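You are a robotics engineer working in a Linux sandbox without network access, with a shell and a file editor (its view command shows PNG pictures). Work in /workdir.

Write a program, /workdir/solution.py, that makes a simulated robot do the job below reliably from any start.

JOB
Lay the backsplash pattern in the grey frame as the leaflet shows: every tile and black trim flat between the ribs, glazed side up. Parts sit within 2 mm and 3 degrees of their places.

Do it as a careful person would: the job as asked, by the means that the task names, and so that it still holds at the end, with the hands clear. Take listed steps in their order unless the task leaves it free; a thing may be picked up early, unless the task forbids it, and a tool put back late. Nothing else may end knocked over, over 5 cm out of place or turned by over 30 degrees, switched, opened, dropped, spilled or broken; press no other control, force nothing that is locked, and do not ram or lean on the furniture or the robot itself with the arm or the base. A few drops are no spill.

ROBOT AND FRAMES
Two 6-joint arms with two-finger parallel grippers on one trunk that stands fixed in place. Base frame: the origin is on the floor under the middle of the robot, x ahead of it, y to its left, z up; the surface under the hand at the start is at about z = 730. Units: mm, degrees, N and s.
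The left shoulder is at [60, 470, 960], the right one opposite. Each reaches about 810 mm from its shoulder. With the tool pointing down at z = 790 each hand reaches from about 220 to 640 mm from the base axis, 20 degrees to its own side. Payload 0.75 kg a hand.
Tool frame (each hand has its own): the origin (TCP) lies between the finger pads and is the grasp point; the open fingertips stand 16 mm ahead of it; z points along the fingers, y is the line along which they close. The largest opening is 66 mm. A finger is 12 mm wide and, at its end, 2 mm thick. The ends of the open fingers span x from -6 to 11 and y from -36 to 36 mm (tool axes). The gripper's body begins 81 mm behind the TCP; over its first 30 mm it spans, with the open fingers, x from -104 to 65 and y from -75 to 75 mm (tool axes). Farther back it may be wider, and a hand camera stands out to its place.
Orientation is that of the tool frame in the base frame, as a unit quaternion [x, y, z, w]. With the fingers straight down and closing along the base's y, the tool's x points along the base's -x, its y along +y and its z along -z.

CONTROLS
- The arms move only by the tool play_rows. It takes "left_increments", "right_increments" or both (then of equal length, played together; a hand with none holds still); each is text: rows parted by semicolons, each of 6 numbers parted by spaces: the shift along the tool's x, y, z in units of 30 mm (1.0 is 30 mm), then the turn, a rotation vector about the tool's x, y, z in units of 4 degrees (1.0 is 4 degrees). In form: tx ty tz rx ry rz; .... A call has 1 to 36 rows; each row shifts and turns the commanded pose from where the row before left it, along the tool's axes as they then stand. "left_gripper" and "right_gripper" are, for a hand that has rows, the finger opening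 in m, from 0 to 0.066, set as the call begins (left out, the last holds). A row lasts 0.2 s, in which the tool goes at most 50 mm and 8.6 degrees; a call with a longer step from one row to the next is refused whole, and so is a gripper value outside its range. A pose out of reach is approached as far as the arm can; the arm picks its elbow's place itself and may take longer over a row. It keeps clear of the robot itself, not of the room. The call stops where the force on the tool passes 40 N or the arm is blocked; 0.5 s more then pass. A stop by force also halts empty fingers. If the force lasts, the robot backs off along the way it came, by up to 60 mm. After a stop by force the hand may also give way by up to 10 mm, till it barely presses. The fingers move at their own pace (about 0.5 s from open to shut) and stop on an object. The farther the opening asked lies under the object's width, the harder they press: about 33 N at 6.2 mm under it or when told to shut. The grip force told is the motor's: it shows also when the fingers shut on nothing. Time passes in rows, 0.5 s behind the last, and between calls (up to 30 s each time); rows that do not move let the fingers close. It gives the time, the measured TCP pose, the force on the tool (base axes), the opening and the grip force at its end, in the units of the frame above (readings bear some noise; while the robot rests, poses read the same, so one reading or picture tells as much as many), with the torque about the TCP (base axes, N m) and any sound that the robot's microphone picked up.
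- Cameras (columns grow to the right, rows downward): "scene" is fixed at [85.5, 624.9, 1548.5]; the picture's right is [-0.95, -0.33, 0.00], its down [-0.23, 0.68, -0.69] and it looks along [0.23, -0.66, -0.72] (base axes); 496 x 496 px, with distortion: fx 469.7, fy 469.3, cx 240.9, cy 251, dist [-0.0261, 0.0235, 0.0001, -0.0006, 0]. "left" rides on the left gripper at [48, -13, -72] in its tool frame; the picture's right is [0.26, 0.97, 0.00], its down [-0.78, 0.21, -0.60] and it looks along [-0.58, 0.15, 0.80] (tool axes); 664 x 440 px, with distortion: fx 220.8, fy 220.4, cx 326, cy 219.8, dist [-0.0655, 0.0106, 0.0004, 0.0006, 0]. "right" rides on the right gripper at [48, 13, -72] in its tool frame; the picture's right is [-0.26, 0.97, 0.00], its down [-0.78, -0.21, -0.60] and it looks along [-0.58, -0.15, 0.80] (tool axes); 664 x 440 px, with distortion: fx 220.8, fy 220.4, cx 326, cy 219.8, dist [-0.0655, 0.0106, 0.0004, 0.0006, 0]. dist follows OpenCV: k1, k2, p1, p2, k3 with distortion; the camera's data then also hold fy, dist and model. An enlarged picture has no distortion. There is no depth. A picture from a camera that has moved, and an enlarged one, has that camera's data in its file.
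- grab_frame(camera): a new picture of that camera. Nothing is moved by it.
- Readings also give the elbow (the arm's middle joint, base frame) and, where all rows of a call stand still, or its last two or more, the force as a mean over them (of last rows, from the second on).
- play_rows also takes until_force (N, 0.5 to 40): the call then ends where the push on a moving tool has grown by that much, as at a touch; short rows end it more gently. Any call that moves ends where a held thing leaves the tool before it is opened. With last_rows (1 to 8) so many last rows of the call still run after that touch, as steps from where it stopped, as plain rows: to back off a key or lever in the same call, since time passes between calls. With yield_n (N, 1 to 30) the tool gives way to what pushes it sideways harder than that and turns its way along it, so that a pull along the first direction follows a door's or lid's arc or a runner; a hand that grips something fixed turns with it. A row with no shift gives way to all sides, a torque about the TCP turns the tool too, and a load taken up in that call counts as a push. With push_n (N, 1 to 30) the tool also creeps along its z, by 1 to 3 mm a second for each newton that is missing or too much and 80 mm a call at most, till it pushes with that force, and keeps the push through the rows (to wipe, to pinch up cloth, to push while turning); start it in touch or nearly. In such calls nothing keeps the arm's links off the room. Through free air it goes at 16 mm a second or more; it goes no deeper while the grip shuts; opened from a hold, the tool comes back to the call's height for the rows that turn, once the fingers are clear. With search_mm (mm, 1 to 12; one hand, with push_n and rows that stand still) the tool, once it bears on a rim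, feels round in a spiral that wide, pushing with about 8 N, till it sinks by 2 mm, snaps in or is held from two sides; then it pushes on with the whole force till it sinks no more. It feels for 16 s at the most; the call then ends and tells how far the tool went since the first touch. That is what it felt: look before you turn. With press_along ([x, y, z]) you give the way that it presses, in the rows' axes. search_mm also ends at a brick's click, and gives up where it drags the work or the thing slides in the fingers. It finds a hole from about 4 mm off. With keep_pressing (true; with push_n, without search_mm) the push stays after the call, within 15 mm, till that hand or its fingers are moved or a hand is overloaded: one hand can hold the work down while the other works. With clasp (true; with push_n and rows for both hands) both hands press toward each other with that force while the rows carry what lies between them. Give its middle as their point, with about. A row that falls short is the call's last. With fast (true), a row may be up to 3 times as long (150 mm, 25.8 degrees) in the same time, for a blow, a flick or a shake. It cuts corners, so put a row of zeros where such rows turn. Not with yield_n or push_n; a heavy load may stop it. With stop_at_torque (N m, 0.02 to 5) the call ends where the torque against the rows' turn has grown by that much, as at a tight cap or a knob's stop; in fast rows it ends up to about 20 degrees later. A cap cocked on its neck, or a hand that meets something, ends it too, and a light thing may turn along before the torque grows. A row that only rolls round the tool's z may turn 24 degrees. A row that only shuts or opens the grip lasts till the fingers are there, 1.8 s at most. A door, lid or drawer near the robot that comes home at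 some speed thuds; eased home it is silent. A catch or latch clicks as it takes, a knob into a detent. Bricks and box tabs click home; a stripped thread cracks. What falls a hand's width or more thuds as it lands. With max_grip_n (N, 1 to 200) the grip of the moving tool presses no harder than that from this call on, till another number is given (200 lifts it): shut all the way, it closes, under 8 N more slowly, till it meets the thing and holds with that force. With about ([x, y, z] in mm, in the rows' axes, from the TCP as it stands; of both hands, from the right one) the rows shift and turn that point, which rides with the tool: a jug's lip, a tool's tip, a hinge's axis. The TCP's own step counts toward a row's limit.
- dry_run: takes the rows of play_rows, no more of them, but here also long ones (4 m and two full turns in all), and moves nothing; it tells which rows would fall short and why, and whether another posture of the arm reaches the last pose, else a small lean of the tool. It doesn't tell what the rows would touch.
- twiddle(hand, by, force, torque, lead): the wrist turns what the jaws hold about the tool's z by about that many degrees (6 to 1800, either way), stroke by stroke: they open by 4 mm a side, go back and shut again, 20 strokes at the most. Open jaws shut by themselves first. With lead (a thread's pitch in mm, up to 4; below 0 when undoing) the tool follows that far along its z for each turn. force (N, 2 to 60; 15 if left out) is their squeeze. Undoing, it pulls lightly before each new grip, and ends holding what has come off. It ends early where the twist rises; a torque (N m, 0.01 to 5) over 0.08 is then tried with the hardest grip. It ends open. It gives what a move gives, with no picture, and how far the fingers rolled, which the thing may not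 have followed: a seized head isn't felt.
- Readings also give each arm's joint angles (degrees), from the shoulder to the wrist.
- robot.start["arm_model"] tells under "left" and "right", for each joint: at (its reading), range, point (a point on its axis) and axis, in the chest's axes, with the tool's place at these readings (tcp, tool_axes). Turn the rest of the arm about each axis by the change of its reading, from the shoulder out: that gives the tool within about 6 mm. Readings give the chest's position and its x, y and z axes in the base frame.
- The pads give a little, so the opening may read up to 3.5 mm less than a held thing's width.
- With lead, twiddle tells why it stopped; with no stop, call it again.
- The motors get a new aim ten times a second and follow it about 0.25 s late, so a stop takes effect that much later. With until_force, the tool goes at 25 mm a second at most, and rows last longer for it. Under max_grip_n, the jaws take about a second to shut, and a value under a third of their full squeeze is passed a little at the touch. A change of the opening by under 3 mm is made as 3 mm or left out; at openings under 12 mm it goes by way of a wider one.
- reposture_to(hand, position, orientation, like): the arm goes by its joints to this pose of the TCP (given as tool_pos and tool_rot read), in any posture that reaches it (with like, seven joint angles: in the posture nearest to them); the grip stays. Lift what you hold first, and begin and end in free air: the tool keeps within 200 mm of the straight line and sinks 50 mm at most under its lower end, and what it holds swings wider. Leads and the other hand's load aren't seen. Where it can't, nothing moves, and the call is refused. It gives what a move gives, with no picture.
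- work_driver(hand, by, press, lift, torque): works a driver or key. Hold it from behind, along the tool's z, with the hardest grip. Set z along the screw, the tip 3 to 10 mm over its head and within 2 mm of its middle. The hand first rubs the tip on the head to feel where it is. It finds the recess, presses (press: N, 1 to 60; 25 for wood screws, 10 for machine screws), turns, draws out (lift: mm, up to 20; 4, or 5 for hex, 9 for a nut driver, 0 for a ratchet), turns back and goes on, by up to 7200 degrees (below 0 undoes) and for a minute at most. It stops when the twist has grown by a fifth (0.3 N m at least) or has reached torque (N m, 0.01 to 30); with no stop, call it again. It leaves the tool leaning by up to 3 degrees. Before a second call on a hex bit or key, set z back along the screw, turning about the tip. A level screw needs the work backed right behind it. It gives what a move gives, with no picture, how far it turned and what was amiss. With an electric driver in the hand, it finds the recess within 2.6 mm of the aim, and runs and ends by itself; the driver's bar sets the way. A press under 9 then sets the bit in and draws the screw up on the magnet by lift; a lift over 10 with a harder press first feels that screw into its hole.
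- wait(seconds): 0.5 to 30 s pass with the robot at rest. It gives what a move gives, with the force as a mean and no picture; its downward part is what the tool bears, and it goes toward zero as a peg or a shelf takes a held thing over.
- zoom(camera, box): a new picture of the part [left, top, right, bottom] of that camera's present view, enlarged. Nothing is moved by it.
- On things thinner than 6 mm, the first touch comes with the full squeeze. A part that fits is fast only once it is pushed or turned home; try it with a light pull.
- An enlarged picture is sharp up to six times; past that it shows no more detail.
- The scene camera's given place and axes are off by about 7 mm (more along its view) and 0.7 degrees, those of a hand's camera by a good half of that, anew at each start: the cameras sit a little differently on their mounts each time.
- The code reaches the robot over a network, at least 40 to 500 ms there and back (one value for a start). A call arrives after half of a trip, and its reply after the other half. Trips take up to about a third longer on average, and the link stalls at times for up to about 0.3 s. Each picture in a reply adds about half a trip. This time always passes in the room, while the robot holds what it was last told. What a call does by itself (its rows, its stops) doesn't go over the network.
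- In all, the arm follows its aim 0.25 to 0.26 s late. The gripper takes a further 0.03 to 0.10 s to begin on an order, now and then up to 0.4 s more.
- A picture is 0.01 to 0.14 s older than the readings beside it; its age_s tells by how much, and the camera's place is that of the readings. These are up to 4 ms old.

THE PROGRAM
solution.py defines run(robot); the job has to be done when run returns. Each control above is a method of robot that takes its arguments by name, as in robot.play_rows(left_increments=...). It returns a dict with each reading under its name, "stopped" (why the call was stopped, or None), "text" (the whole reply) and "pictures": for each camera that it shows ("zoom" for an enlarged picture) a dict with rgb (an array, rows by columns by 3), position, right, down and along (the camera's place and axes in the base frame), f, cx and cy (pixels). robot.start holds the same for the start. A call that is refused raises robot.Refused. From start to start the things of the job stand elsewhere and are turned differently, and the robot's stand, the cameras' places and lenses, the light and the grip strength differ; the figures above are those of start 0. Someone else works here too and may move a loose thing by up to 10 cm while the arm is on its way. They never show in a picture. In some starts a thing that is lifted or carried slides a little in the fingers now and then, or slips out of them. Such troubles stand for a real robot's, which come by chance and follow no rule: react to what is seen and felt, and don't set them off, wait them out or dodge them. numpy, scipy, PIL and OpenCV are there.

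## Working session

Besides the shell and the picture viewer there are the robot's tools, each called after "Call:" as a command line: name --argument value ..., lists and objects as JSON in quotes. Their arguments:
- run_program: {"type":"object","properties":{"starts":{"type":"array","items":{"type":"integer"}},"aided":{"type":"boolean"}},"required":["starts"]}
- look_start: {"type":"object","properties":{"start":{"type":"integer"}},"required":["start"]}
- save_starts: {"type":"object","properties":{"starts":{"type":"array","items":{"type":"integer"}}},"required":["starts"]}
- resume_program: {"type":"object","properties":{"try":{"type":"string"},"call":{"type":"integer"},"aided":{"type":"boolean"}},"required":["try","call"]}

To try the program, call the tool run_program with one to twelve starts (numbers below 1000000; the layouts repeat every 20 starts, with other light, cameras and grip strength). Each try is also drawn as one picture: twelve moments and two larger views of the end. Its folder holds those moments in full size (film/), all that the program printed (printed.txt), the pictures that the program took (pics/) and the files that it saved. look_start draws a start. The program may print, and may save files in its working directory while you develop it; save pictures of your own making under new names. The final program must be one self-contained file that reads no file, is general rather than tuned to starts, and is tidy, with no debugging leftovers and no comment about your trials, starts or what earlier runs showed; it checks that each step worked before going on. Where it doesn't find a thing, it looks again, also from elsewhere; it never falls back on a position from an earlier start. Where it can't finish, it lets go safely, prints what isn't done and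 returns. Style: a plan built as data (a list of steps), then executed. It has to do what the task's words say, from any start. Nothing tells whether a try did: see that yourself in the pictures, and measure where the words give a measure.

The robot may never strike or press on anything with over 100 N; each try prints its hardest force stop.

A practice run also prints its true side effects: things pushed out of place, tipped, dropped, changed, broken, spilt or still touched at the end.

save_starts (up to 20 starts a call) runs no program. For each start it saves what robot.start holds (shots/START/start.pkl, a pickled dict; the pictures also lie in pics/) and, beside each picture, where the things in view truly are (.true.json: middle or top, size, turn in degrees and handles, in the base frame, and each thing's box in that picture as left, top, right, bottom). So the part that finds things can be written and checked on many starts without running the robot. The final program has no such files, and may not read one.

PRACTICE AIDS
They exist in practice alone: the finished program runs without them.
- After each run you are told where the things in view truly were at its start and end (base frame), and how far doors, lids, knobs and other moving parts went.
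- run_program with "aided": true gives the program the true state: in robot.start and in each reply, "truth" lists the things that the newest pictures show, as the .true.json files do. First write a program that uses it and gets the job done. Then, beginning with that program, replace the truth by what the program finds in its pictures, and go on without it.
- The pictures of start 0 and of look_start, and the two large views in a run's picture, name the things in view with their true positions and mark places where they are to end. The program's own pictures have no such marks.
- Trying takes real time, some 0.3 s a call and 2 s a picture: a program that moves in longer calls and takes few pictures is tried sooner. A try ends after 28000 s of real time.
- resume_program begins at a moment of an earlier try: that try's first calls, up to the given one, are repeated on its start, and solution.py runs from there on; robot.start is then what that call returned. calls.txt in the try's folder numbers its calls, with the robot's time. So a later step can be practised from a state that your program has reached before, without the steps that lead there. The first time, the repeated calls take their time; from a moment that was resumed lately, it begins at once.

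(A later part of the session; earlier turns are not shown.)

```bash
cd /workdir/dev; wc -l src/*; cat mk.sh; cat src/00_head.py src/10_geom.py src/15_job.py
```

```text
    18 src/00_head.py
    72 src/10_geom.py
    61 src/15_job.py
   218 src/20_arm.py
   250 src/30_view.py
    30 src/40_world.py
   248 src/45_parts.py
   102 src/47_frame.py
   410 src/50_plan.py
   230 src/60_cell.py
   300 src/70_hand.py
    65 src/80_run.py
  2004 total
#!/bin/sh
# dev build: sources + harness + experiment
cd /workdir/dev; cat src/[0-9]*.py dbg.py "$@" > ../solution.py; python3 -c "import ast;ast.parse(open('../solution.py').read())"
"""Lays the leaflet's backsplash pattern in the grey frame, with two arms and their hand cameras.

Units are mm and degrees. Poses are 4 x 4 matrices, in the base frame unless their name says otherwise.
"""
import itertools
from collections import Counter
from contextlib import suppress
from copy import copy
from dataclasses import dataclass, replace
from functools import cached_property

import cv2
import numpy as np
from numpy.linalg import inv, norm
from scipy.linalg import block_diag
from scipy.ndimage import gaussian_filter1d
from scipy.spatial.transform import Rotation


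# ---------------------------------------------------------------- geometry

def motion(x=0.0, y=0.0, z=0.0, rx=0.0, ry=0.0, rz=0.0):
    """The pose with this shift and this rotation vector."""
    pose = np.eye(4)
    pose[:3, :3] = cv2.Rodrigues(np.radians([rx, ry, rz]))[0]
    pose[:3, 3] = x, y, z
    return pose


def twist(pose):
    """The shift and the rotation vector of a pose."""
    return np.r_[pose[:3, 3], Rotation.from_matrix(pose[:3, :3]).as_rotvec(degrees=True)]


def apply(pose, points):
    return np.asarray(points, float) @ pose[:3, :3].T + pose[:3, 3]


def shifted(pose, shift):
    result = pose.copy()
    result[:3, 3] += shift
    return result


def raised(pose, height):
    return shifted(pose, (0, 0, height))


def wrap(angle, period=360):
    return (angle + period / 2) % period - period / 2


def heading(pose):
    return np.degrees(np.arctan2(pose[1, 0], pose[0, 0]))


def tilt(pose):
    return np.degrees(np.arccos(min(1.0, abs(pose[2, 2]))))


def first(items):
    return items[0]


def spread(*deviations):
    """A covariance with these standard deviations."""
    return np.diag(np.square(np.array(deviations, float)))


def box_corners(xs, ys, zs):
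    return np.array(list(itertools.product(xs, ys, zs)), float)


def sample_lines(lines, step, margin, fewest=2):
    """Evenly spaced points on line segments, and the segments' directions there."""
    points, directions = [], []
    for start, end in np.array(lines, float):
        length = norm(end - start)
        along = (end - start) / length
        for distance in np.linspace(margin, length - margin, max(fewest, int((length - 2 * margin) / step) + 1)):
            points.append(start + along * distance)
            directions.append(along)
    return np.array(points), np.array(directions)


def rectangle(length, width, z=0.0):
    """The sides of a centred rectangle, anticlockwise from above."""
    corners = [(sx * length / 2, sy * width / 2, z) for sx, sy in ((1, -1), (1, 1), (-1, 1), (-1, -1))]
    return list(zip(corners, corners[1:] + corners[:1]))


# ---------------------------------------------------------------- the job

BOARD_Z, FLOOR_Z = 742.0, 754.0
# How far the board reaches from the frame's middle: toward the robot, away from it, and to either side.
BOARD_BEHIND, BOARD_AHEAD, BOARD_ASIDE = 260.0, 135.0, 520.0
RIB_HEIGHT, GRID, PLAY = 5.0, 48.0, 1.25
FRAME_SIZE, OUTER_RIBS = (242.0, 338.0), (226.0, 322.0)
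SIZES = {"square": (45.0, 45.0, 12.0), "long": (93.0, 45.0, 12.0),
         "short trim": (189.0, 14.0, 20.0), "long trim": (319.0, 14.0, 20.0)}
# For each glaze, and the bare clay under it: the mix of red, green, blue, colourfulness and saturation in which it
# stands out, and the limits that tell it from the others. These are logarithms, against the frame's grey: red over
# blue, green over both, and lightness.
GLAZES = {"blue": ((-0.8, -0.2, 1.0, 0.0, 0), ((-9, -0.38), (-0.3, 0.12), (-9, 9))),
          "green": ((-0.8, 1.0, -0.2, 0.0, 0), ((-0.6, 0.25), (0.16, 9), (-9, 9))),
          "yellow": ((0.4, 0.6, -1.0, 0.0, 0), ((0.5, 9), (0.16, 9), (-9, 9))),
          "white": ((0.1, 0.2, 0.2, -0.5, 0), ((-0.3, 0.19), (-0.12, 0.12), (0.12, 9))),
          "black": ((-0.15, -0.15, -0.1, 0.0, -200), ((-0.4, 0.2), (-0.15, 0.13), (-9, -0.5))),
          "clay": ((2.0, -2.8, 0.7, 0.0, 0), ((0.46, 9), (-0.4, 0.008), (-1.2, 9)))}


@dataclass(frozen=True)
class Place:
    """Where a part belongs: its middle and heading in the frame (x away from the robot, y to its left)."""
    name: str
    colour: str
    shape: str
    x: float
    y: float
    yaw: float = 0.0

    @property
    def kind(self):
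        return self.colour, self.shape

    @property
    def pose(self):
        return motion(self.x, self.y, SIZES[self.shape][2], rz=self.yaw)


def tile_place(colour, rows, columns):
    """Rows count from the frame's far side, columns from its left."""
    shape = "square" if len(rows) == len(columns) else "long"
    return Place(f"{colour} {shape} tile at row {rows[0] + 1}, column {columns[0] + 1}", colour, shape,
                 (1.5 - np.mean(rows)) * GRID, (2.5 - np.mean(columns)) * GRID, 90.0 * (len(columns) - 1))


# The leaflet's steps. Within a step the order leaves every tile one free side for a finger.
LEAFLET = [
    [tile_place(colour, (0,), (column,))
     for column, colour in enumerate(("blue", "white", "blue", "blue", "white", "blue"))],
    [tile_place("green", (1, 2), (2,)), tile_place("white", (1,), (0, 1)), tile_place("yellow", (2,), (1,)),
     tile_place("green", (2, 3), (0,)), tile_place("white", (3,), (1, 2))],
    [tile_place("white", (1,), (3, 4)), tile_place("green", (2, 3), (3,)), tile_place("yellow", (2,), (4,)),
     tile_place("green", (1, 2), (5,)), tile_place("white", (3,), (4, 5))],
    [Place("far trim", "black", "long trim", 104.5, 0.0, 90.0),
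     Place("left trim", "black", "short trim", 0.0, 152.5), Place("right trim", "black", "short trim", 0.0, -152.5),
     Place("near trim", "black", "long trim", -104.5, 0.0, 90.0)],
]

PLACES = list(itertools.chain(*LEAFLET))
```

```bash
cd /workdir/dev; cat src/20_arm.py src/30_view.py src/40_world.py
```

```text
# ---------------------------------------------------------------- the arms

SIDES = {"left": 1, "right": -1}
ELBOW_OFFSET, UPPER_ARM, FOREARM, HAND = 59.55, 300.0, 300.0, 199.7
DOWN = np.diag([-1.0, 1.0, -1.0, 1.0])
FULL_OPENING = 66.0
# The middle between the fingertips, in the tool frame, and the height at which it crosses the board when empty.
TIP, TRAVEL_Z = np.array([2.9, 0.0, 17.3]), 815.0
# The robot keeps its hands in front of its chest, and their low parts in front of its base.
CHEST_FRONT, BASE_FRONT, BASE_TOP = 125.0, 183.0, 840.0
# How far the command leads each joint (friction and sag), turning backward and forward.
JOINT_LEAD = np.array([[-0.1, -2.1, -0.65, -0.12, -0.25, -0.05], [0.1, -0.4, -0.05, 0.0, 0.1, 0.2]])


def shoulder(side):
    return np.array([60.0, 470.0 * SIDES[side], 960.0])


def forward(side, joints):
    """The tool's pose at these joint angles."""
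    waist, lift, elbow, roll, bend, spin = joints
    return (motion(*shoulder(side), rz=waist) @ motion(ry=lift) @ motion(ELBOW_OFFSET, 0, UPPER_ARM, ry=elbow)
            @ motion(z=FOREARM, rz=roll) @ motion(ry=bend) @ motion(rz=spin) @ motion(z=HAND))


def inverse(side, pose):
    """The joint angles for a tool pose; out of reach they give a stretched arm."""
    wrist = pose[:3, 3] - HAND * pose[:3, 2] - shoulder(side)
    upper, crank = np.hypot(ELBOW_OFFSET, UPPER_ARM), np.arctan2(ELBOW_OFFSET, UPPER_ARM)
    fold = np.arccos(np.clip((wrist @ wrist - upper ** 2 - FOREARM ** 2) / (2 * upper * FOREARM), -1, 1))
    lift = (np.arctan2(norm(wrist[:2]), wrist[2]) - crank
            - np.arctan2(FOREARM * np.sin(fold), upper + FOREARM * np.cos(fold)))
    waist, lift, elbow = np.degrees([np.arctan2(wrist[1], wrist[0]), lift, crank + fold])
    rest = (motion(rz=waist) @ motion(ry=lift + elbow))[:3, :3].T @ pose[:3, :3]
    return np.r_[waist, lift, elbow, np.degrees([np.arctan2(rest[1, 2], rest[0, 2]), np.arccos(min(1.0, rest[2, 2])),
                                                 np.arctan2(rest[2, 1], -rest[2, 0])])]


def wrist_room(joints):
    """How many degrees the wrist is bent beyond the straight line where it would flip over."""
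    roll, bend = np.radians(joints[3]), joints[4]
    return bend * (np.cos(roll) + 0.7 * abs(np.sin(roll))) - 12


def within_limits(joints, margin):
    _, lift, elbow, _, bend, spin = joints
    return (lift < 68 - margin and 30 + 2 * margin < elbow < 165 and bend < 122 - margin and abs(spin) < 165
            and wrist_room(joints) > 0)


def tool_pose(position, yaw=0.0, lean=0.0):
    """The tool pointing down, turned by yaw, with the wrist leaning toward the camera's side."""
    return motion(*position, rz=yaw) @ DOWN @ motion(ry=-lean)


def parking(side):
    return tool_pose((340, 440 * SIDES[side], 930))


def reading(reply, side):
    pose = motion(*reply[side + "_tool_pos"])
    pose[:3, :3] = Rotation.from_quat(reply[side + "_tool_rot"]).as_matrix()
    return pose


class Arm:
    """One arm. It takes true poses and allows for the joints' offsets, sag and friction."""

    def __init__(self, robot, side):
        self.robot, self.side = robot, side
        self.offsets = np.zeros(6)
        self.mount_error = np.zeros(6)
        self.grey = None
        self.leads = JOINT_LEAD.copy()
        self.turning = np.zeros(6, int)
        self.command, self.adrift = reading(robot.start, side), True
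        self.read(robot.start)

    def read(self, reply):
        self.joints = inverse(self.side, reading(reply, self.side))
        self.opening = reply[self.side + "_opening"]

    @property
    def pose(self):
        return forward(self.side, self.joints + self.offsets)

    @property
    def lead(self):
        return inverse(self.side, self.command) - self.joints

    def joints_for(self, pose):
        return inverse(self.side, pose) - self.offsets

    def reaches(self, pose, margin=0.0):
        return within_limits(self.joints_for(pose), margin)

    def line(self, start, goal, step):
        """Poses on a straight line. The hand turns the way that keeps its wrist off the stop, and does not flip it."""
        def chart(pose):
            axis = np.cross(pose[:3, 2], (0, 0, 1))
            lean = axis / max(norm(axis), 1e-9) * tilt(pose)
            yaw, bearing = heading(motion(0, 0, 0, *-lean) @ pose @ DOWN), inverse(self.side, pose)[0]
            return np.r_[pose[:3, 3], bearing + wrap(yaw - bearing), apply(motion(rz=-yaw), lean)[:2]]

        begin, end = chart(start), chart(goal)
        count = int(max(norm((end - begin)[:3]) / step, norm((end - begin)[3:]) / 6.5)) + 1
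        poses = [motion(*point[:3], rz=point[3]) @ motion(rx=point[4], ry=point[5]) @ DOWN
                 for point in np.linspace(begin, end, count + 1)[1:]]
        for pose in poses[:-1]:
            upright = -min(0.0, wrist_room(self.joints_for(pose)))
            sideways = motion(rz=inverse(self.side, pose)[0])[:3, 1]
            pose[:3, :3] = motion(0, 0, 0, *sideways * upright)[:3, :3] @ pose[:3, :3]
            pose[2, 3] += 0.7 * upright
        return poses

    def play(self, commands, opening=None, **options):
        """Sends the command through these poses (as the motors read them); returns why it stopped, if it did.
        After a stop or a row out of reach the robot sets the command anew, and it is no longer known exactly."""
        rows = []
        for command in commands:
            whole = twist(inv(self.command) @ command)
            count = int(max(norm(whole[:3]) / 48, norm(whole[3:]) / 8.4)) + 1
            for left in range(count, 0, -1):
                step = twist(inv(self.command) @ command) / left
                self.command = self.command @ motion(*step)
                rows.append(" ".join(f"{value:.5f}" for value in step / (30, 30, 30, 4, 4, 4)))
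        if opening is not None:
            options[self.side + "_gripper"] = float(np.clip(opening, 0, FULL_OPENING)) / 1000
        for done in range(0, len(rows), 36):
            options[self.side + "_increments"] = ";".join(rows[done:done + 36])
            reply = self.robot.play_rows(**options)
            self.read(reply)
            if reply["stopped"] or "out of reach" in reply["text"]:
                self.command, self.adrift = reading(reply, self.side), True
                return reply["stopped"]
        return None

    def move(self, *waypoints, step=32.0, learn=0.15, **options):
        """Moves through true poses. In free air it also learns, at this rate, how far each joint trails."""
        start, joints, lead, commands = self.pose, self.joints, self.lead, []
        for goal in waypoints:
            for pose in self.line(start, goal, step):
                change = self.joints_for(pose) - joints
                moving = np.abs(change) > 0.03
                self.turning = np.where(moving, change > 0, self.turning)
                lead = np.where(moving, self.leads[self.turning, range(6)], lead)
                joints = np.where(moving, joints + change, joints)
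                commands.append(forward(self.side, joints + lead))
            start = goal
        driven = np.abs(joints - self.joints) > 0.25
        stopped = self.play(commands, **options)
        if learn and not self.adrift:
            lesson = driven * np.clip(self.lead - self.leads[self.turning, range(6)], -0.8, 0.8)
            self.leads += 0.15 * lesson
            self.leads[self.turning, range(6)] += learn * lesson
        return stopped

    def travel(self, goal, height=TRAVEL_Z, load=(TIP,), farthest=np.inf, **options):
        """Goes up, across and down. On the way across, the load (points in the tool frame) stays above the height,
        and its low parts stay between the robot's base and the farthest x."""
        def lifted(pose):
            pose = raised(pose, max(0.0, height - apply(pose, load)[:, 2].min()))
            xs = [x for x, _, z in apply(pose, load) if z < BASE_TOP] or [BASE_FRONT]
            return shifted(pose, (np.clip(0, BASE_FRONT - min(xs), farthest - max(xs)), 0, 0))

        start, end = lifted(self.pose), lifted(goal)
        if self.adrift:
            self.regain(start)
        stopped = self.move(start, *map(lifted, self.line(start, end, 40)), end, goal, step=45, **options)
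        if self.adrift and not stopped:
            self.regain(end)
            stopped = self.move(end, goal)
        return stopped

    def regain(self, pose):
        """Makes the command known again, in the free air above this pose."""
        self.move(raised(pose, 25))
        with suppress(self.robot.Refused):
            self.reposture(raised(pose, 25))

    def settle(self, goal, tolerance, tries=6):
        """Comes down on the goal until the fingertips are within the tolerance (level, vertical, angle) of it."""
        aim = goal
        for attempt in range(tries):
            if attempt:
                self.move(raised(aim, 8), step=6, learn=0.3)
            if self.move(aim, step=6, learn=0.35) or self.adrift or self.is_at(goal, tolerance):
                return
            aim = raised(aim, np.clip(0.3 * (apply(goal, TIP) - apply(self.pose, TIP))[2], -0.6, 1.0))

    def is_at(self, goal, tolerance):
        miss = apply(goal, TIP) - apply(self.pose, TIP)
        angle = norm(twist(inv(self.pose) @ goal)[3:])
        return bool(np.all(np.array([norm(miss[:2]), abs(miss[2]), angle]) <= tolerance))

    def reposture(self, goal):
        """Goes to a pose by the joints, after which the command is known exactly."""
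        joints = self.joints_for(goal) + self.leads.mean(0)
        command = forward(self.side, joints)
        self.read(self.robot.reposture_to(
            hand=self.side, position=command[:3, 3].tolist(),
            orientation=Rotation.from_matrix(command[:3, :3]).as_quat().tolist(),
            like=np.insert(joints * ((-1, 1, 1, -1, 1, -1) if self.side == "left" else 1), 2, 0).tolist()))
        self.command, self.adrift = command, False

    def grip(self, opening):
        self.play([self.command], opening)

    def back_off(self):
        """Lets go of what the other hand holds too."""
        self.grip(44)
        self.move(self.pose @ motion(z=-60), step=12, learn=0)

    def relax(self):
        """Stops pressing on whatever the hand touches."""
        self.play([forward(self.side, self.joints + self.leads.mean(0))])


# ---------------------------------------------------------------- pictures

# A finger, in the tool frame, with y counted from its pad: the tip's corners and the edges that start there.
TIP_NEAR, TIP_OUTER, TIP_FAR = np.array([[7.79, 0, 17.39], [7.67, 1.58, 17.78], [-2.06, -0.15, 17.04]])
EDGE_OUTER, EDGE_FAR = np.array([[0.195, 0.442, -1], [-0.368, 0.102, -1]])
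FINGER_BULK = [
    np.array([TIP_NEAR, TIP_OUTER, TIP_FAR, TIP_OUTER + 66 * EDGE_OUTER, TIP_FAR + 75 * EDGE_FAR, (20, 5, -49)]),
    np.array([(x, y, z) for x, z in ((21, -41), (27, -46), (30, -53), (30, -80), (-20, -80), (-20, -52))
              for y in (4, 28)] + [(30, 45, -80), (-33, 45, -80)], float)]


def camera_mount(side):
    """The hand camera's nominal pose in the tool frame."""
    sign = SIDES[side]
    along, right = np.array([-0.5767, 0.1525 * sign, 0.8026]), np.array([0.2556 * sign, 0.9668, 0.0])
    return axes_pose((48.3, -12.8 * sign, -72.2), right, np.cross(along, right), along)


def axes_pose(position, *axes):
    pose = motion(*position)
    pose[:3, :3] = Rotation.from_matrix(np.transpose(axes)).as_matrix()
    return pose


def on_finger(points, sign, opening):
    return (np.asarray(points) + (0, opening / 2, 0)) * (1, sign, 1)


def colour_planes(shades):
    red, green, blue = np.moveaxis(shades, -1, 0)
    return np.stack([red - blue, green - (red + blue) / 2, (red + green + blue) / 3], -1)


class View:
    """A hand camera's picture, freed of distortion, with the arm's state at that moment."""

    def __init__(self, arm, picture):
        self.arm, self.opening = arm, arm.opening
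        given = axes_pose(picture["position"], picture["right"], picture["down"], picture["along"])
        self.joints = inverse(arm.side, given @ inv(camera_mount(arm.side)))
        self.focal, self.centre = picture["f"], np.array([picture["cx"], picture["cy"]])
        rgb = picture["rgb"].astype(np.float32)
        self.outside = np.ones(rgb.shape[:2], np.uint8)
        self.outside[3:-3, 3:-3] = 0
        if "dist" in picture:
            lens = np.array([[self.focal, 0, self.centre[0]], [0, picture["fy"], self.centre[1]], [0, 0, 1]])
            self.centre = self.centre + 30
            ideal = np.array([[self.focal, 0, self.centre[0]], [0, self.focal, self.centre[1]], [0, 0, 1]])
            maps = cv2.initUndistortRectifyMap(lens, np.array(picture["dist"]), None, ideal,
                                               (rgb.shape[1] + 60, rgb.shape[0] + 60), cv2.CV_32FC1)
            rgb = cv2.remap(rgb, *maps, cv2.INTER_CUBIC, borderMode=cv2.BORDER_REPLICATE).clip(0, 255)
            self.outside = cv2.remap(self.outside, *maps, cv2.INTER_NEAREST, borderValue=1)
            self.outside[:, :3] = self.outside[:, -3:] = self.outside[:3] = self.outside[-3:] = 1
        self.rgb = rgb
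        self.shades = np.log(rgb + 5)
        self.light = self.shades.mean(2)
        self.glazes = {}

    @property
    def from_tool(self):
        return inv(camera_mount(self.arm.side)) @ motion(*self.arm.mount_error)

    @property
    def from_base(self):
        return self.from_tool @ inv(forward(self.arm.side, self.joints + self.arm.offsets))

    def project(self, points):
        return points[..., :2] / np.maximum(points[..., 2:], 1.0) * self.focal + self.centre

    def at(self, image, pixels):
        rows = np.clip(pixels[..., 1] + 0.5, 0, image.shape[0] - 1).astype(int)
        return image[rows, np.clip(pixels[..., 0] + 0.5, 0, image.shape[1] - 1).astype(int)]

    @cached_property
    def unclipped(self):
        """The picture, with what an overexposed camera cuts off as much lighter than grey as white glaze is."""
        cut_off = np.clip((blurred(self.rgb.min(2), 0.8) - 225) / 29, 0, 1)
        return np.maximum(self.rgb, cut_off[..., None] * np.float32(1.4 * self.arm.grey))

    @cached_property
    def hues(self):
        return colour_planes(blurred(np.log(self.unclipped + 5), 0.8) - np.float32(np.log(self.arm.grey + 5)))

    def brightened(self, points):
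        """This view, made so much lighter that white glaze at these points counts as white even in the shade."""
        view, lightness = copy(self), np.median(self.at(self.hues, self.project(points))[:, 2])
        view.hues, view.glazes = self.hues + np.float32((0, 0, np.clip(0.33 - lightness, 0, 0.6))), {}
        return view

    def glaze(self, colour):
        """Two planes: one in which this glaze stands out, and how like the glaze each pixel is."""
        if colour not in self.glazes:
            mix, limits = map(np.float32, GLAZES[colour])
            inside = np.minimum(self.hues - limits[:, 0], limits[:, 1] - self.hues) / np.float32((0.1, 0.06, 0.15))
            balanced = self.unclipped * np.float32(140 / self.arm.grey)
            red, green, blue = cv2.split(balanced)
            highest = np.maximum(np.maximum(red, green), blue)
            colourfulness = highest - np.minimum(np.minimum(red, green), blue)
            self.glazes[colour] = np.dstack([balanced @ mix[:3] + colourfulness * (mix[3] + mix[4] / (highest + 20)),
                                             np.clip(0.5 + np.minimum.reduce(cv2.split(inside)) / 2, 0, 1)])
        return self.glazes[colour]

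    def covered(self, solids=(), margin=2):
        """The pixels that show the fingers or one of these convex solids (corners in the camera's frame)."""
        fingers = [apply(self.from_tool, on_finger(bulk, sign, self.opening))
                   for bulk in FINGER_BULK for sign in (1, -1)]
        mask = np.zeros_like(self.outside)
        for corners in fingers + list(solids):
            front, back = corners[corners[:, 2] > 5], corners[corners[:, 2] <= 5]
            cuts = [a + (b - a) * (a[2] - 5) / (a[2] - b[2]) for a in front for b in back]
            if len(front):
                outline = cv2.convexHull(np.round(self.project(np.array([*front, *cuts]))).astype(np.int32))
                cv2.fillConvexPoly(mask, outline, 1)
        mask[int(self.centre[1] + 0.7 * self.focal):] = 1
        return (cv2.dilate(mask, np.ones((2 * margin + 1,) * 2, np.uint8)) | self.outside) > 0

    def profiles(self, image, pixels, normals, reach):
        """The image along each normal, in half pixels, averaged a little along the edge."""
        across = np.arange(-2 * reach, 2 * reach + 1)[:, None, None] / 2
        along, normals = np.array([-1.5, 0, 1.5])[:, None], normals[:, None, None]
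        grid = pixels[:, None, None] + across * normals + along * normals[..., ::-1] * (-1, 1)
        grid = grid.astype(np.float32).reshape(len(pixels), -1, 2)
        values = cv2.remap(image, grid, None, cv2.INTER_CUBIC, borderMode=cv2.BORDER_REPLICATE)
        return values.reshape(len(pixels), -1, 3, *image.shape[2:]).mean(2)


@dataclass
class Edges:
    """Points on a model's edges, how such an edge shows in a picture, and how far the real ones may lie off."""
    points: np.ndarray
    directions: np.ndarray
    image: np.ndarray
    response: callable
    hidden: np.ndarray
    slop: float = 0.0

    def find(self, view, pose, reach):
        """The visible points' count, and for those found: the points, their pixels and the edges' normals."""
        seen = apply(pose, self.points)
        pixels = view.project(seen)
        tangents = view.project(apply(pose, self.points + 0.1 * self.directions)) - pixels
        normals = tangents[:, ::-1] * (-1, 1) / (norm(tangents, axis=1)[:, None] + 1e-12)
        visible = (seen[:, 2] > 15) & (norm(seen, axis=1) < 2.3 * view.focal) & ~view.at(self.hidden, pixels)
        points, pixels, normals = self.points[visible], pixels[visible], normals[visible]
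        if not len(points):
            return 0, points, pixels, normals
        reach += round(2 * self.slop * view.focal / np.median(seen[visible, 2]))
        strength = self.response(view.profiles(self.image, pixels, normals, reach + 3))[:, 6:-6]
        best = np.clip(strength.argmax(1), 1, strength.shape[1] - 2)
        before, peak, after = (strength[np.arange(len(best)), best + k] for k in (-1, 0, 1))
        offset = (best + 0.5 * (before - after) / np.minimum(before - 2 * peak + after, -1e-9)) / 2 - reach
        found = (peak > 1) & (peak >= before) & (peak >= after)
        return len(points), points[found], (pixels + offset[:, None] * normals)[found], normals[found]


def ridge_response(profiles):
    return -gaussian_filter1d(profiles - profiles.mean(1, keepdims=True), 1.6, axis=1, order=2) * 170


def falling_response(level):
    """The response to a drop by about this much, going outward."""
    return lambda profiles: -gaussian_filter1d(profiles, 1.6, axis=1, order=1) * 6 / level


@dataclass
class Fit:
    """A model's pose in the camera's frame, what the picture tells about it, and how many edge points agree."""
    pose: np.ndarray
    information: np.ndarray
    agreeing: int
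    visible: int

    @property
    def support(self):
        return self.agreeing / max(self.visible, 1)


def fit_edges(view, pose, prior, edge_sets, reaches, expected=None, swell=0.01):
    """Adjusts a model's pose to its edges. The prior is a covariance about the expected pose, in the model's frame.
    All edges together may seem to lie farther in or out than they do, by about swell pixels."""
    expected = pose if expected is None else expected
    stiffness, bias = block_diag(inv(prior), swell ** -2), 0.0
    for reach in reaches:
        counts, *marks = zip(*(edges.find(view, pose, reach) for edges in edge_sets))
        slops = np.repeat([edges.slop for edges in edge_sets], [len(points) for points in marks[0]])
        points, pixels, normals = map(np.vstack, marks)
        for _ in range(4):
            seen = apply(pose, points)
            noise = np.hypot(1, 2 * slops * view.focal / seen[:, 2])
            misses = ((view.project(seen) - pixels) * normals).sum(1) + bias
            slopes = np.c_[normals, -(normals * seen[:, :2]).sum(1) / seen[:, 2]] * (view.focal / seen[:, 2:])
            slopes = slopes @ pose[:3, :3]
            jacobian = np.c_[slopes, np.radians(np.cross(points, slopes)), np.ones(len(points))]
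            weighted = jacobian.T * (2 / (noise ** 2 + (6 * misses / reach) ** 2))
            information = weighted @ jacobian
            pull = weighted @ misses + stiffness @ np.r_[twist(inv(expected) @ pose), bias]
            change = -np.linalg.solve(information + stiffness, pull)
            pose, bias = pose @ motion(*change[:6]), bias + change[6]
    shared = np.outer(information[:6, 6], information[6, :6]) / (information + stiffness)[6, 6]
    agreeing = int((np.abs(misses) < noise * min(1.5, 0.5 * reaches[-1])).sum())
    return Fit(pose, information[:6, :6] - shared, agreeing, sum(counts))


def search(view, pose, prior, stages, seed=0, count=1500):
    """Random search, ever narrower, for the pose that puts each stage's weighted points on its image's high values."""
    random, root, best = np.random.default_rng(seed), np.linalg.cholesky(prior), np.zeros((1, 6))
    for width, terms in stages:
        trials = best[random.integers(len(best), size=count)] + random.normal(size=(count, 6)) @ root.T * width
        turns = Rotation.from_rotvec(trials[:, 3:], degrees=True).as_matrix()
        scores = 0
        for image, points, weights in terms:
            placed = points @ turns.transpose(0, 2, 1) + trials[:, None, :3]
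            scores = scores + (view.at(image, view.project(apply(pose, placed))) * weights).sum(1)
        best = trials[np.argsort(-scores)[:20]]
    return pose @ motion(*best[0])


def blurred(image, sigma):
    return cv2.GaussianBlur(image.astype(np.float32), (0, 0), sigma)


def contours(mask):
    return [contour[:, 0].astype(float) for contour in cv2.findContours(mask, cv2.RETR_LIST, cv2.CHAIN_APPROX_NONE)[0]]


def opened(mask, size):
    """The mask without what is thinner than this many pixels."""
    return cv2.morphologyEx(np.uint8(mask), cv2.MORPH_OPEN, np.ones((size, size), np.uint8))


def locate_fingers(view):
    """The tool frame as the camera truly sees it, from the outlines of the dark fingers."""
    outline = [TIP_OUTER + 28 * EDGE_OUTER, TIP_OUTER, TIP_NEAR, TIP_FAR, TIP_FAR + 30 * EDGE_FAR]
    lines = []
    for sign in (1, -1):
        corners = on_finger(outline, sign, view.opening)[::sign]
        lines += zip(corners, corners[1:])
    points, directions = sample_lines(lines, 1.0, 0.6)
    outward = np.cross(directions, apply(inv(view.from_tool), np.zeros(3)) - points)
    outward /= norm(outward, axis=1)[:, None]
    dark = -np.tanh(3 * (view.light - np.log(90.0))) * (1 - view.outside)
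    pairs, weights = np.vstack([points - outward, points + outward])[::3], np.repeat([1, -1], len(points))[::3]
    scale = view.focal / 220
    stages = [(width, [(blurred(dark, blur * scale), pairs, weights)]) for width, blur in ((1, 3), (0.4, 2), (0.15, 1))]
    prior = spread(5, 4, 5, 0.4, 0.4, 0.4)
    nominal = inv(camera_mount(view.arm.side))
    edges = Edges(points, directions, -view.rgb.mean(2), falling_response(20), view.outside > 0)
    return fit_edges(view, search(view, nominal, prior, stages), prior, [edges], (6, 4, 3, 3), nominal)


# ---------------------------------------------------------------- the frame and the parts

def rib_lines():
    """The ribs' crests in the frame, in pieces one grid step long, and the four outer ribs."""
    pieces = set()
    for place in itertools.chain(*LEAFLET[:3]):
        length, width, _ = SIZES[place.shape]
        for start, end in rectangle(length + 3, width + 3):
            ends = apply(place.pose, np.linspace(start, end, 1 + round(norm(np.subtract(end, start)) / GRID)))
            ends = [(round(x), round(y), RIB_HEIGHT) for x, y, _ in ends]
            pieces.update(tuple(sorted(pair)) for pair in zip(ends, ends[1:]))
    return sorted(pieces) + rectangle(*OUTER_RIBS, RIB_HEIGHT)


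RIB_POINTS, RIB_DIRECTIONS = sample_lines(rib_lines(), 4.0, 3.0)


def over_frame(frame, points):
    return np.all(np.abs(apply(inv(frame), points)[..., :2]) < np.divide(FRAME_SIZE, 2), axis=-1)



def on_board(board, points, margin=0.0):
    """Whether points lie over the board, whose pose is that of the frame at first. Beyond its far end stands the
    leaflet, with tiles pictured on it. The margin keeps away from the other three edges."""
    ahead, aside = np.moveaxis((points - board[:3, 3])[..., :2], -1, 0)
    return (margin - BOARD_BEHIND < ahead) & (ahead < BOARD_AHEAD) & (np.abs(aside) < BOARD_ASIDE - 3 * margin)
```

```bash
cd /workdir/dev; cat src/45_parts.py src/47_frame.py
```

```text
@dataclass(eq=False)
class Part:
    """A tile or trim. Its pose has the origin in the middle of the upper face and x along the long side. A trim that
    has fallen over has its glaze toward y (fallen is 1) or away from it (-1). A stray part has left the spot where
    it lay at first. A laid part has a place, and a seat: its pose in the frame."""
    colour: str
    shape: str
    pose: np.ndarray
    fallen: int = 0
    stray: bool = False
    place: Place = None
    seat: np.ndarray = None

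    @property
    def kind(self):
        return self.colour, self.shape

    @property
    def face(self):
        return "clay" if self.fallen else self.colour

    @property
    def size(self):
        length, width, height = SIZES[self.shape]
        return np.array((length, height, width) if self.fallen else (length, width, height))

    @property
    def is_trim(self):
        return "trim" in self.shape

    @property
    def turns(self):
        """The turns after which it has the same outline."""
        return (0, 90, 180, 270) if self.shape == "square" else (0, 180)

    @property
    def view_yaws(self):
        """The hand's yaws for a picture of all of it: a trim lies across the picture."""
        return [wrap(heading(self.pose) + turn) for turn in (90, -90)] if self.is_trim else [0]

    def contains(self, points, grow=0.0):
        inside = apply(inv(self.pose), points) + (0, 0, self.size[2] / 2)
        return np.all(np.abs(inside) < self.size / 2 + grow, axis=-1)

    def spans(self, points, grow=0.0):
        """Which of the points lie above or below it."""
        return np.all(np.abs(apply(inv(self.pose), points)[..., :2]) < self.size[:2] / 2 + grow, axis=-1)

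    def blocks(self, eye, points):
        """Which of the points it hides from the eye."""
        start, ends = (apply(inv(self.pose), p) + (0, 0, self.size[2] / 2) for p in (eye, points))
        half = self.size / 2 + (2.0, 2.0, 0.3)
        crossings = (np.array([-half, half])[:, None] - start) / (ends - start + 1e-9)
        return crossings.min(0).max(1) < np.minimum(crossings.max(0).min(1), 1.0)

    def corners(self, grow=0.0):
        length, width = self.size[:2] / 2 + grow
        return box_corners((-length, length), (-width, width), (0, -self.size[2]))

    def grid(self, grow=0.0, z=0.0):
        """Points all over its upper face, or a level parallel to it."""
        return box_corners(*(np.linspace(-half, half, int(half / 4) + 2) for half in self.size[:2] / 2 + grow), (z,))

    def solid(self, view, grow=2.0):
        """Its corners in the camera's frame."""
        return apply(view.from_base @ self.pose, self.corners(grow))

    def nearest_turn(self, pose):
        """That turn of the pose which is nearest to its own."""
        turned = (pose @ motion(rz=turn) for turn in self.turns)
        return min(turned, key=lambda pose: abs(heading(inv(pose) @ self.pose)))

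    def offsets_from(self, pose):
        """How far its upper corners lie from where they would at that pose: along, across and in height."""
        corners = self.corners()[::2]
        return apply(inv(self.nearest_turn(pose)) @ self.pose, corners) - corners


GLAZE_DEPTH, GLAZE_RADIUS, GLAZE_INSET, CLAY_INSET = 2.7, 1.5, 0.1, 0.8
# Lightnesses at which black glaze may part from the shadows beside it.
SHADOW_LEVELS = (-0.7, -0.9)


def outline(part, eye):
    """Points on the outline of the rounded glaze, or of a fallen trim's clay, as seen from this point, and the
    outline's directions."""
    points, directions = sample_lines(rectangle(*part.size[:2]), 3.0 if part.is_trim else 2.0, 2.5, 14)
    outward, up = np.cross(directions, (0, 0, 1)), np.array([0.0, 0.0, 1.0])
    facing = (((eye - points) * outward).sum(1) > 0)[:, None]
    if part.fallen:
        glazed = outward[:, 1:2] * part.fallen > 0.5
        return points - np.where(glazed, GLAZE_DEPTH * outward, facing * part.size[2] * up), directions
    centres = points - GLAZE_RADIUS * (outward + up)
    across = np.cross(directions, eye - centres)
    across /= norm(across, axis=1)[:, None]
    return np.where(facing, points - GLAZE_DEPTH * up - GLAZE_INSET * outward,
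                    centres + GLAZE_RADIUS * across), directions


def glaze_response(profiles):
    """A drop in contrast with the glaze just inside it and, preferably, none outside."""
    contrast, likeness = np.moveaxis(profiles, -1, 0)
    inside = np.max([np.roll(likeness, k, axis=1) for k in (3, 4, 5, 6)], 0)
    outside = np.min([np.roll(likeness, -k, axis=1) for k in (3, 4, 5, 6)], 0)
    return -gaussian_filter1d(contrast, 1.6, axis=1, order=1) * inside * (1 - 0.5 * outside)


def visible_edges(part, eye):
    """The part's edges as seen from this point: for each colour that they bound, points and directions. White glaze
    fades into the shade on a tile's side, and black into the shadow at a trim's ends: there the clay is taken."""
    points, directions = outline(part, eye)
    (length, width, height), side = part.size, int(np.sign(eye[1]))
    if part.face == "white" and not part.place:
        facing = (np.cross(directions, (0, 0, 1)) * (eye - points)).sum(1) > 0.003 * eye @ eye
        return [("white", points[~facing], directions[~facing]), ("clay", points[facing], -directions[facing])]
    if part.face != "black" or abs(eye[1]) < 0.27 * eye[2] + width / 2:
        return [(part.face, points, directions)]
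    levels = -GLAZE_DEPTH, RIB_HEIGHT - height
    ends = [[(end * (length / 2 - CLAY_INSET), side * width / 2, z) for z in levels[::end * side]]
            for end in (1, -1) if end * eye[0] < length / 2]
    lengthwise = np.abs(directions[:, 0]) > 0.5
    return [("black", points[lengthwise], directions[lengthwise]), ("clay", *sample_lines(ends, 0.7, 2.0))]


def part_edges(view, part, pose, hidden, others=(), into=np.eye(4)):
    """The edges of a part at about this pose in the camera, as those of a model in which it has the pose into."""
    camera = inv(view.from_base)
    for colour, points, directions in visible_edges(part, inv(pose)[:3, 3]):
        in_base, shown = apply(camera @ pose, points), np.ones(len(points), bool)
        for other in others:
            if other is not part:
                shown &= ~other.blocks(camera[:3, 3], in_base)
        yield Edges(apply(into, points[shown]), directions[shown] @ into[:3, :3].T, view.glaze(colour),
                    glaze_response, hidden)


def fit_part(view, part, pose, prior, others):
    """The part's pose in the camera, from a guess with this covariance. Against others of its colour it has no edge,
    except where it lies on them and shows its side."""
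    alike, eye = [other for other in others if other.face == part.face], inv(pose)[:3, 3]
    beside = [other for other in alike if other.pose[2, 3] > part.pose[2, 3] - 6]
    plain = cv2.erode(np.uint8(view.glaze(part.face)[..., 1] > 0.5), np.ones((7, 7), np.uint8)) > 0
    behind, near = (view.covered([other.solid(view, 0.0) for other in group], margin=1) for group in (alike, beside))
    hidden = behind & plain | near | view.covered()
    points, directions = (values[::2] for values in outline(part, eye))
    outward = np.cross(directions, eye - points) * 2.5 / view.focal
    glaze = (view.glaze(part.face)[..., 1] - 0.5) * ~hidden
    rim = np.vstack([points - outward, points + outward]), np.repeat([1.0, -0.8], len(points))
    stages = [(width, [(blurred(glaze, blur), *rim)]) for width, blur in ((1, 5), (0.5, 3), (0.25, 2), (0.1, 1.5))]
    fits = []
    for start, first_reaches in ((pose, (5, 4)), (search(view, pose, prior, stages, count=400), (10, 6))):
        for reaches in (first_reaches, (4, 3, 2)):
            edges = list(part_edges(view, part, start, hidden, others))
            fit = fit_edges(view, start, prior, edges, reaches, pose, swell=0.7 if part.is_trim else 0.01)
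            start = fit.pose
        fits.append(fit)
    return max(fits, key=lambda fit: fit.agreeing)


def likeness_along(view, part, pose, colour, y, z=0.0):
    """How like this colour the picture is along a line that runs the length of the part."""
    line = np.linspace((-0.45 * part.size[0], y, z), (0.45 * part.size[0], y, z), 30)
    return view.at(view.glaze(colour)[..., 1], view.project(apply(pose, line))).mean()


def locate(view, part, doubt, others, from_base):
    """Corrects a part's pose by a picture, and finds out on which side a fallen trim has its glaze. Returns the
    fit, or None if the part is not there."""
    options = []
    for side in (1, -1) if part.fallen else (0,):
        fit = fit_part(view, replace(part, fallen=side), from_base @ part.pose, doubt, others)
        glaze = likeness_along(view, part, fit.pose, part.colour, side * (part.size[1] - GLAZE_DEPTH) / 2)
        options.append((fit.support + 2 * glaze, fit, side, glaze))
    _, fit, side, glaze = max(options, key=first)
    say("locate", part.shape, [(round(a, 2), f.agreeing, f.visible, s) for a, f, s, _ in options], twist(inv(from_base @ part.pose) @ fit.pose))  # DEV
    if fit.support < 0.6 or fit.agreeing < 25 or glaze < 0.2 and norm(fit.pose[:3, 3]) < 230:
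        return None
    part.pose, part.fallen = inv(from_base) @ fit.pose, side
    return fit


def bed(part, frame, others):
    """Puts a guessed part level on what lies under it. Returns the doubt about that pose."""
    spots = apply(part.pose, part.grid(-2))
    on_frame = frame[2, 3] + RIB_HEIGHT * (np.arange(len(spots)) % 2)
    levels = np.where(over_frame(frame, spots), on_frame, BOARD_Z)
    for other in others:
        levels = np.where(other.spans(spots, 1.5), np.maximum(levels, other.pose[2, 3]), levels)
    span = np.ptp(levels)
    part.pose = motion(*part.pose[:2, 3], levels.max() - span / 3 + part.size[2], rz=heading(part.pose))
    pitch, roll = 0.15 + 0.6 * np.degrees(span / part.size[:2])
    return spread(25 if part.is_trim and part.stray else 5, 5, 0.5 + span / 3, 0.1 if part.is_trim else roll, pitch, 4)


def guesses(view, blank, frame, board, known):
    """Parts like the blank that could explain patches of its colour in this picture which no known part does. All
    parts show clay, but only on their sides. A tile that lies on its own colour gives itself away by its side, which
    is a blemish on the tiles under it."""
    camera, (length, width, _) = inv(view.from_base), blank.size
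    fringe = cv2.dilate(view.covered().astype(np.uint8), np.ones((5, 5), np.uint8)) > 0
    alike = [part for part in known if blank.face in (part.face, "clay")]
    faces = view.covered([part.solid(view, 2.5 if blank.fallen else -3.0)[::2]
                          for part in alike if part.place and not part.is_trim], margin=0)
    explained = view.covered([part.solid(view) for part in alike]) & ~(faces & (blank.face == "clay"))
    like = view.glaze(blank.face)[..., 1] > 0.5
    patches, blemishes = opened(like & ~explained, 3), opened(faces & ~like & ~fringe & (not blank.is_trim), 2)
    scores = np.where(patches, 1.0, np.where(explained & (like | blank.is_trim), 0.0, -1.0))
    masks = [opened(patches & (view.hues[..., 2] < level), 3) for level in SHADOW_LEVELS if blank.face == "black"]
    for pixels in itertools.chain(*map(contours, [patches | blemishes, *masks])):
        rays = np.c_[(pixels - view.centre) / view.focal, np.ones(len(pixels))] @ camera[:3, :3].T
        cut_off = view.at(fringe, pixels).any() and not (blank.stray and blank.is_trim)
        if len(pixels) < 30 or cut_off or rays[:, 2].max() > -0.4:
            continue
        part = replace(blank, pose=motion(z=FLOOR_Z))
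        for _ in range(2):
            rim = (camera[:2, 3] + rays[:, :2] * (part.pose[2, 3] - camera[2, 3]) / rays[:, 2:]).astype(np.float32)
            middle, sides, yaw = cv2.minAreaRect(rim)
            part.pose = motion(*middle, part.pose[2, 3], rz=yaw + 90 * (sides[0] < sides[1]))
            bed(part, frame, known)
        share = cv2.contourArea(rim) / (length * width)
        least, most = (0.2, 2.0 if blank.fallen else 1.4) if blank.is_trim else (0.03, 1.4)
        if (not least < share < most or max(sides) > 1.15 * np.hypot(length, width)
                or not (on_board(board, part.pose[:3, 3]) or over_frame(frame, part.pose[:3, 3]))):
            continue
        if share < 0.8 or max(sides) < 0.92 * length:
            flanks = sample_lines(rectangle(length, width, -6.0), 3.0, 1.0)[0]
            stages = [(narrow, [(blurred(scores, 0.5 + 2 * narrow), part.grid(-2), 1.0),
                                (blurred(blemishes, 0.5 + 3 * narrow), flanks, 1.0)]) for narrow in (1, 0.4, 0.15)]
            along, across, turn = (length / 4, width / 4, 2) if part.is_trim else (20, 20, 50)
            doubt = spread(along, across, 0.1, 0.1, 0.1, turn)
            part.pose = camera @ search(view, view.from_base @ part.pose, doubt, stages)
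        yield part


def is_new(view, part, fit, frame, known):
    """Whether the fit shows a part that is not known yet. The frame's shaded rim, or the glaze of a trim that lies on
    its side, can pass for an upright trim: a true one has clay on its near side and none beyond it."""
    near, half_width = np.sign(inv(fit.pose)[1, 3]), part.size[1] / 2
    clay_beyond, clay_below = (likeness_along(view, part, fit.pose, "clay", *spot)
                               for spot in ((-near * (half_width + 6), 0), (near * half_width, -10)))
    underside = apply(part.pose, part.grid(-2, -part.size[2]))
    return (fit.support > 0.78 and fit.agreeing > 0.35 * len(outline(part, np.ones(3))[0])
            and np.mean(over_frame(frame, underside) & (underside[:, 2] < FLOOR_Z - 7)) < 0.1
            and not any(other.spans(apply(part.pose, part.grid()), 3).mean() > 0.75
                        for other in known if other.colour == part.colour)
            and not (part.face == "black" and (clay_beyond > 0.5 or part.stray and clay_below < 0.3)))

def frame_edges(view, pose, parts):
    """The ribs and the laid tiles' outlines, for the frame at about this pose in the camera."""
    laid = [replace(part, pose=inv(view.from_base) @ pose @ part.seat) for part in parts if part.place]
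    loose = [part.solid(view) for part in parts if not part.place]
    hidden = view.covered(loose)
    return [Edges(RIB_POINTS, RIB_DIRECTIONS, view.light, ridge_response,
                  view.covered(loose + [part.solid(view, 1.0) for part in laid]), slop=0.15),
            *(replace(edges, slop=0.5) for part in laid if not part.is_trim
              for edges in part_edges(view, part, pose @ part.seat, hidden, laid, part.seat))]


def rough_frame(view, pose, prior, parts, seed):
    """Finds the frame roughly: bluer than the board round it, with dark grooves along its ribs, and by its tiles."""
    hidden = view.covered([part.solid(view) for part in parts if not part.place])
    laid = [replace(part, pose=part.seat) for part in parts if part.place]
    warmth = colour_planes(view.shades)[..., 0]
    cool, warm = np.percentile(warmth[~hidden], (8, 60))
    coolness = np.tanh(((cool + warm) / 2 - warmth) * 8) * ~hidden
    inner, outer = (sample_lines(rectangle(FRAME_SIZE[0] + grow, FRAME_SIZE[1] + grow, z), 16, 4)[0]
                    for grow, z in ((-14, 0), (24, BOARD_Z - FLOOR_Z)))
    bare = RIB_POINTS[::3] - (0, 0, 3)
    for part in laid:
        bare = bare[~part.contains(bare, 3)]
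    middle = bare[::4]
    rim = (np.vstack([inner, middle, outer]), np.repeat([0.02, 0.01, -0.03], [len(inner), len(middle), len(outer)]))
    faces = {}
    for part in laid:
        spots = sample_lines(rectangle(*part.size[:2] - 8), 30.0, 3.0)[0]
        faces[part.colour] = [*faces.get(part.colour, []), *apply(part.pose, spots)]
    near_fingers = cv2.dilate(hidden.astype(np.uint8), np.ones((7, 7), np.uint8)) > 0
    stages = []
    for width, blur, share in ((1, 4, 0.3), (0.5, 4, 0.5), (0.25, 3, 1), (0.12, 2, 1), (0.06, 1.5, 1), (0.03, 1.2, 1)):
        grooves = np.clip(blurred(view.light, 2.5 * blur) - blurred(view.light, blur), -0.04, 0.04) * ~near_fingers
        glazes = [(blurred(view.glaze(colour)[..., 1] * ~hidden, blur), np.array(spots), 0.06)
                  for colour, spots in faces.items()]
        stages.append((width, [(blurred(coolness, blur), *rim), (grooves, bare, share), *glazes]))
    return search(view, pose, prior, stages, seed)


def fit_frame(view, pose, prior, parts):
    """The frame's pose in the camera. Where its edges do not match at once, it is searched for."""
    fits = [fit_edges(view, pose, prior, frame_edges(view, pose, parts), (6, 4, 3, 3, 3))]
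    wider = prior + spread(3, 3, 2, 0.5, 0.5, 0.7)
    for seed in range(4):
        if fits[-1].support > 0.75 or fits[0].visible < 60:
            break
        start = rough_frame(view, pose, wider, parts, seed)
        fits.append(fit_edges(view, start, wider, frame_edges(view, start, parts), (4, 3, 3, 3), pose))
    return max(fits, key=lambda fit: fit.agreeing)


class Calibration:
    """A Kalman filter over the frame's pose and both arms' joint offsets and camera mounts."""

    def __init__(self, arms):
        self.arms = arms
        self.frame_state = np.array([480.0, 20.0, FLOOR_Z, 0.0])
        self.doubt_all(70)

    def doubt_all(self, shift):
        self.covariance = spread(shift, shift, 2, 5, *([2.0] * 6 + [0.3] * 6) * 2)

    @property
    def frame(self):
        return motion(*self.frame_state[:3], rz=self.frame_state[3])

    def adjust(self, change):
        self.frame_state += change[:4]
        for arm, part in zip(self.arms.values(), change[4:].reshape(2, 12)):
            arm.offsets += part[:6]
            arm.mount_error += part[6:]

    def loosen(self, shift, turn):
        """Allows that the frame has moved by about this much."""
        self.covariance[:4, :4] += spread(shift, shift, 0, turn)

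    def predict(self, view):
        """The frame's pose in the camera, and its derivative by the filter's state."""
        pose, columns = view.from_base @ self.frame, []
        for change in np.eye(len(self.covariance)) * 0.01:
            self.adjust(change)
            columns.append(twist(inv(pose) @ view.from_base @ self.frame) / 0.01)
            self.adjust(-change)
        return pose, np.transpose(columns)

    def expect(self, view):
        pose, slopes = self.predict(view)
        return pose, slopes @ self.covariance @ slopes.T + spread(0.5, 0.5, 0.5, 0.1, 0.1, 0.1)

    def update(self, view, fit):
        noise = inv(fit.information + 1e-4 * np.eye(6)) * 4 + spread(0.3, 0.3, 0.3, 0.07, 0.07, 0.07)
        total = np.zeros(len(self.covariance))
        for _ in range(3):
            pose, slopes = self.predict(view)
            gain = self.covariance @ slopes.T @ inv(slopes @ self.covariance @ slopes.T + noise)
            change = gain @ (twist(inv(pose) @ fit.pose) + slopes @ total) - total
            self.adjust(change)
            total += change
        self.covariance -= gain @ slopes @ self.covariance
        self.covariance = (self.covariance + self.covariance.T) / 2 + spread(0, 0, 0, 0, *([0.02] * 6 + [0] * 6) * 2)
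```

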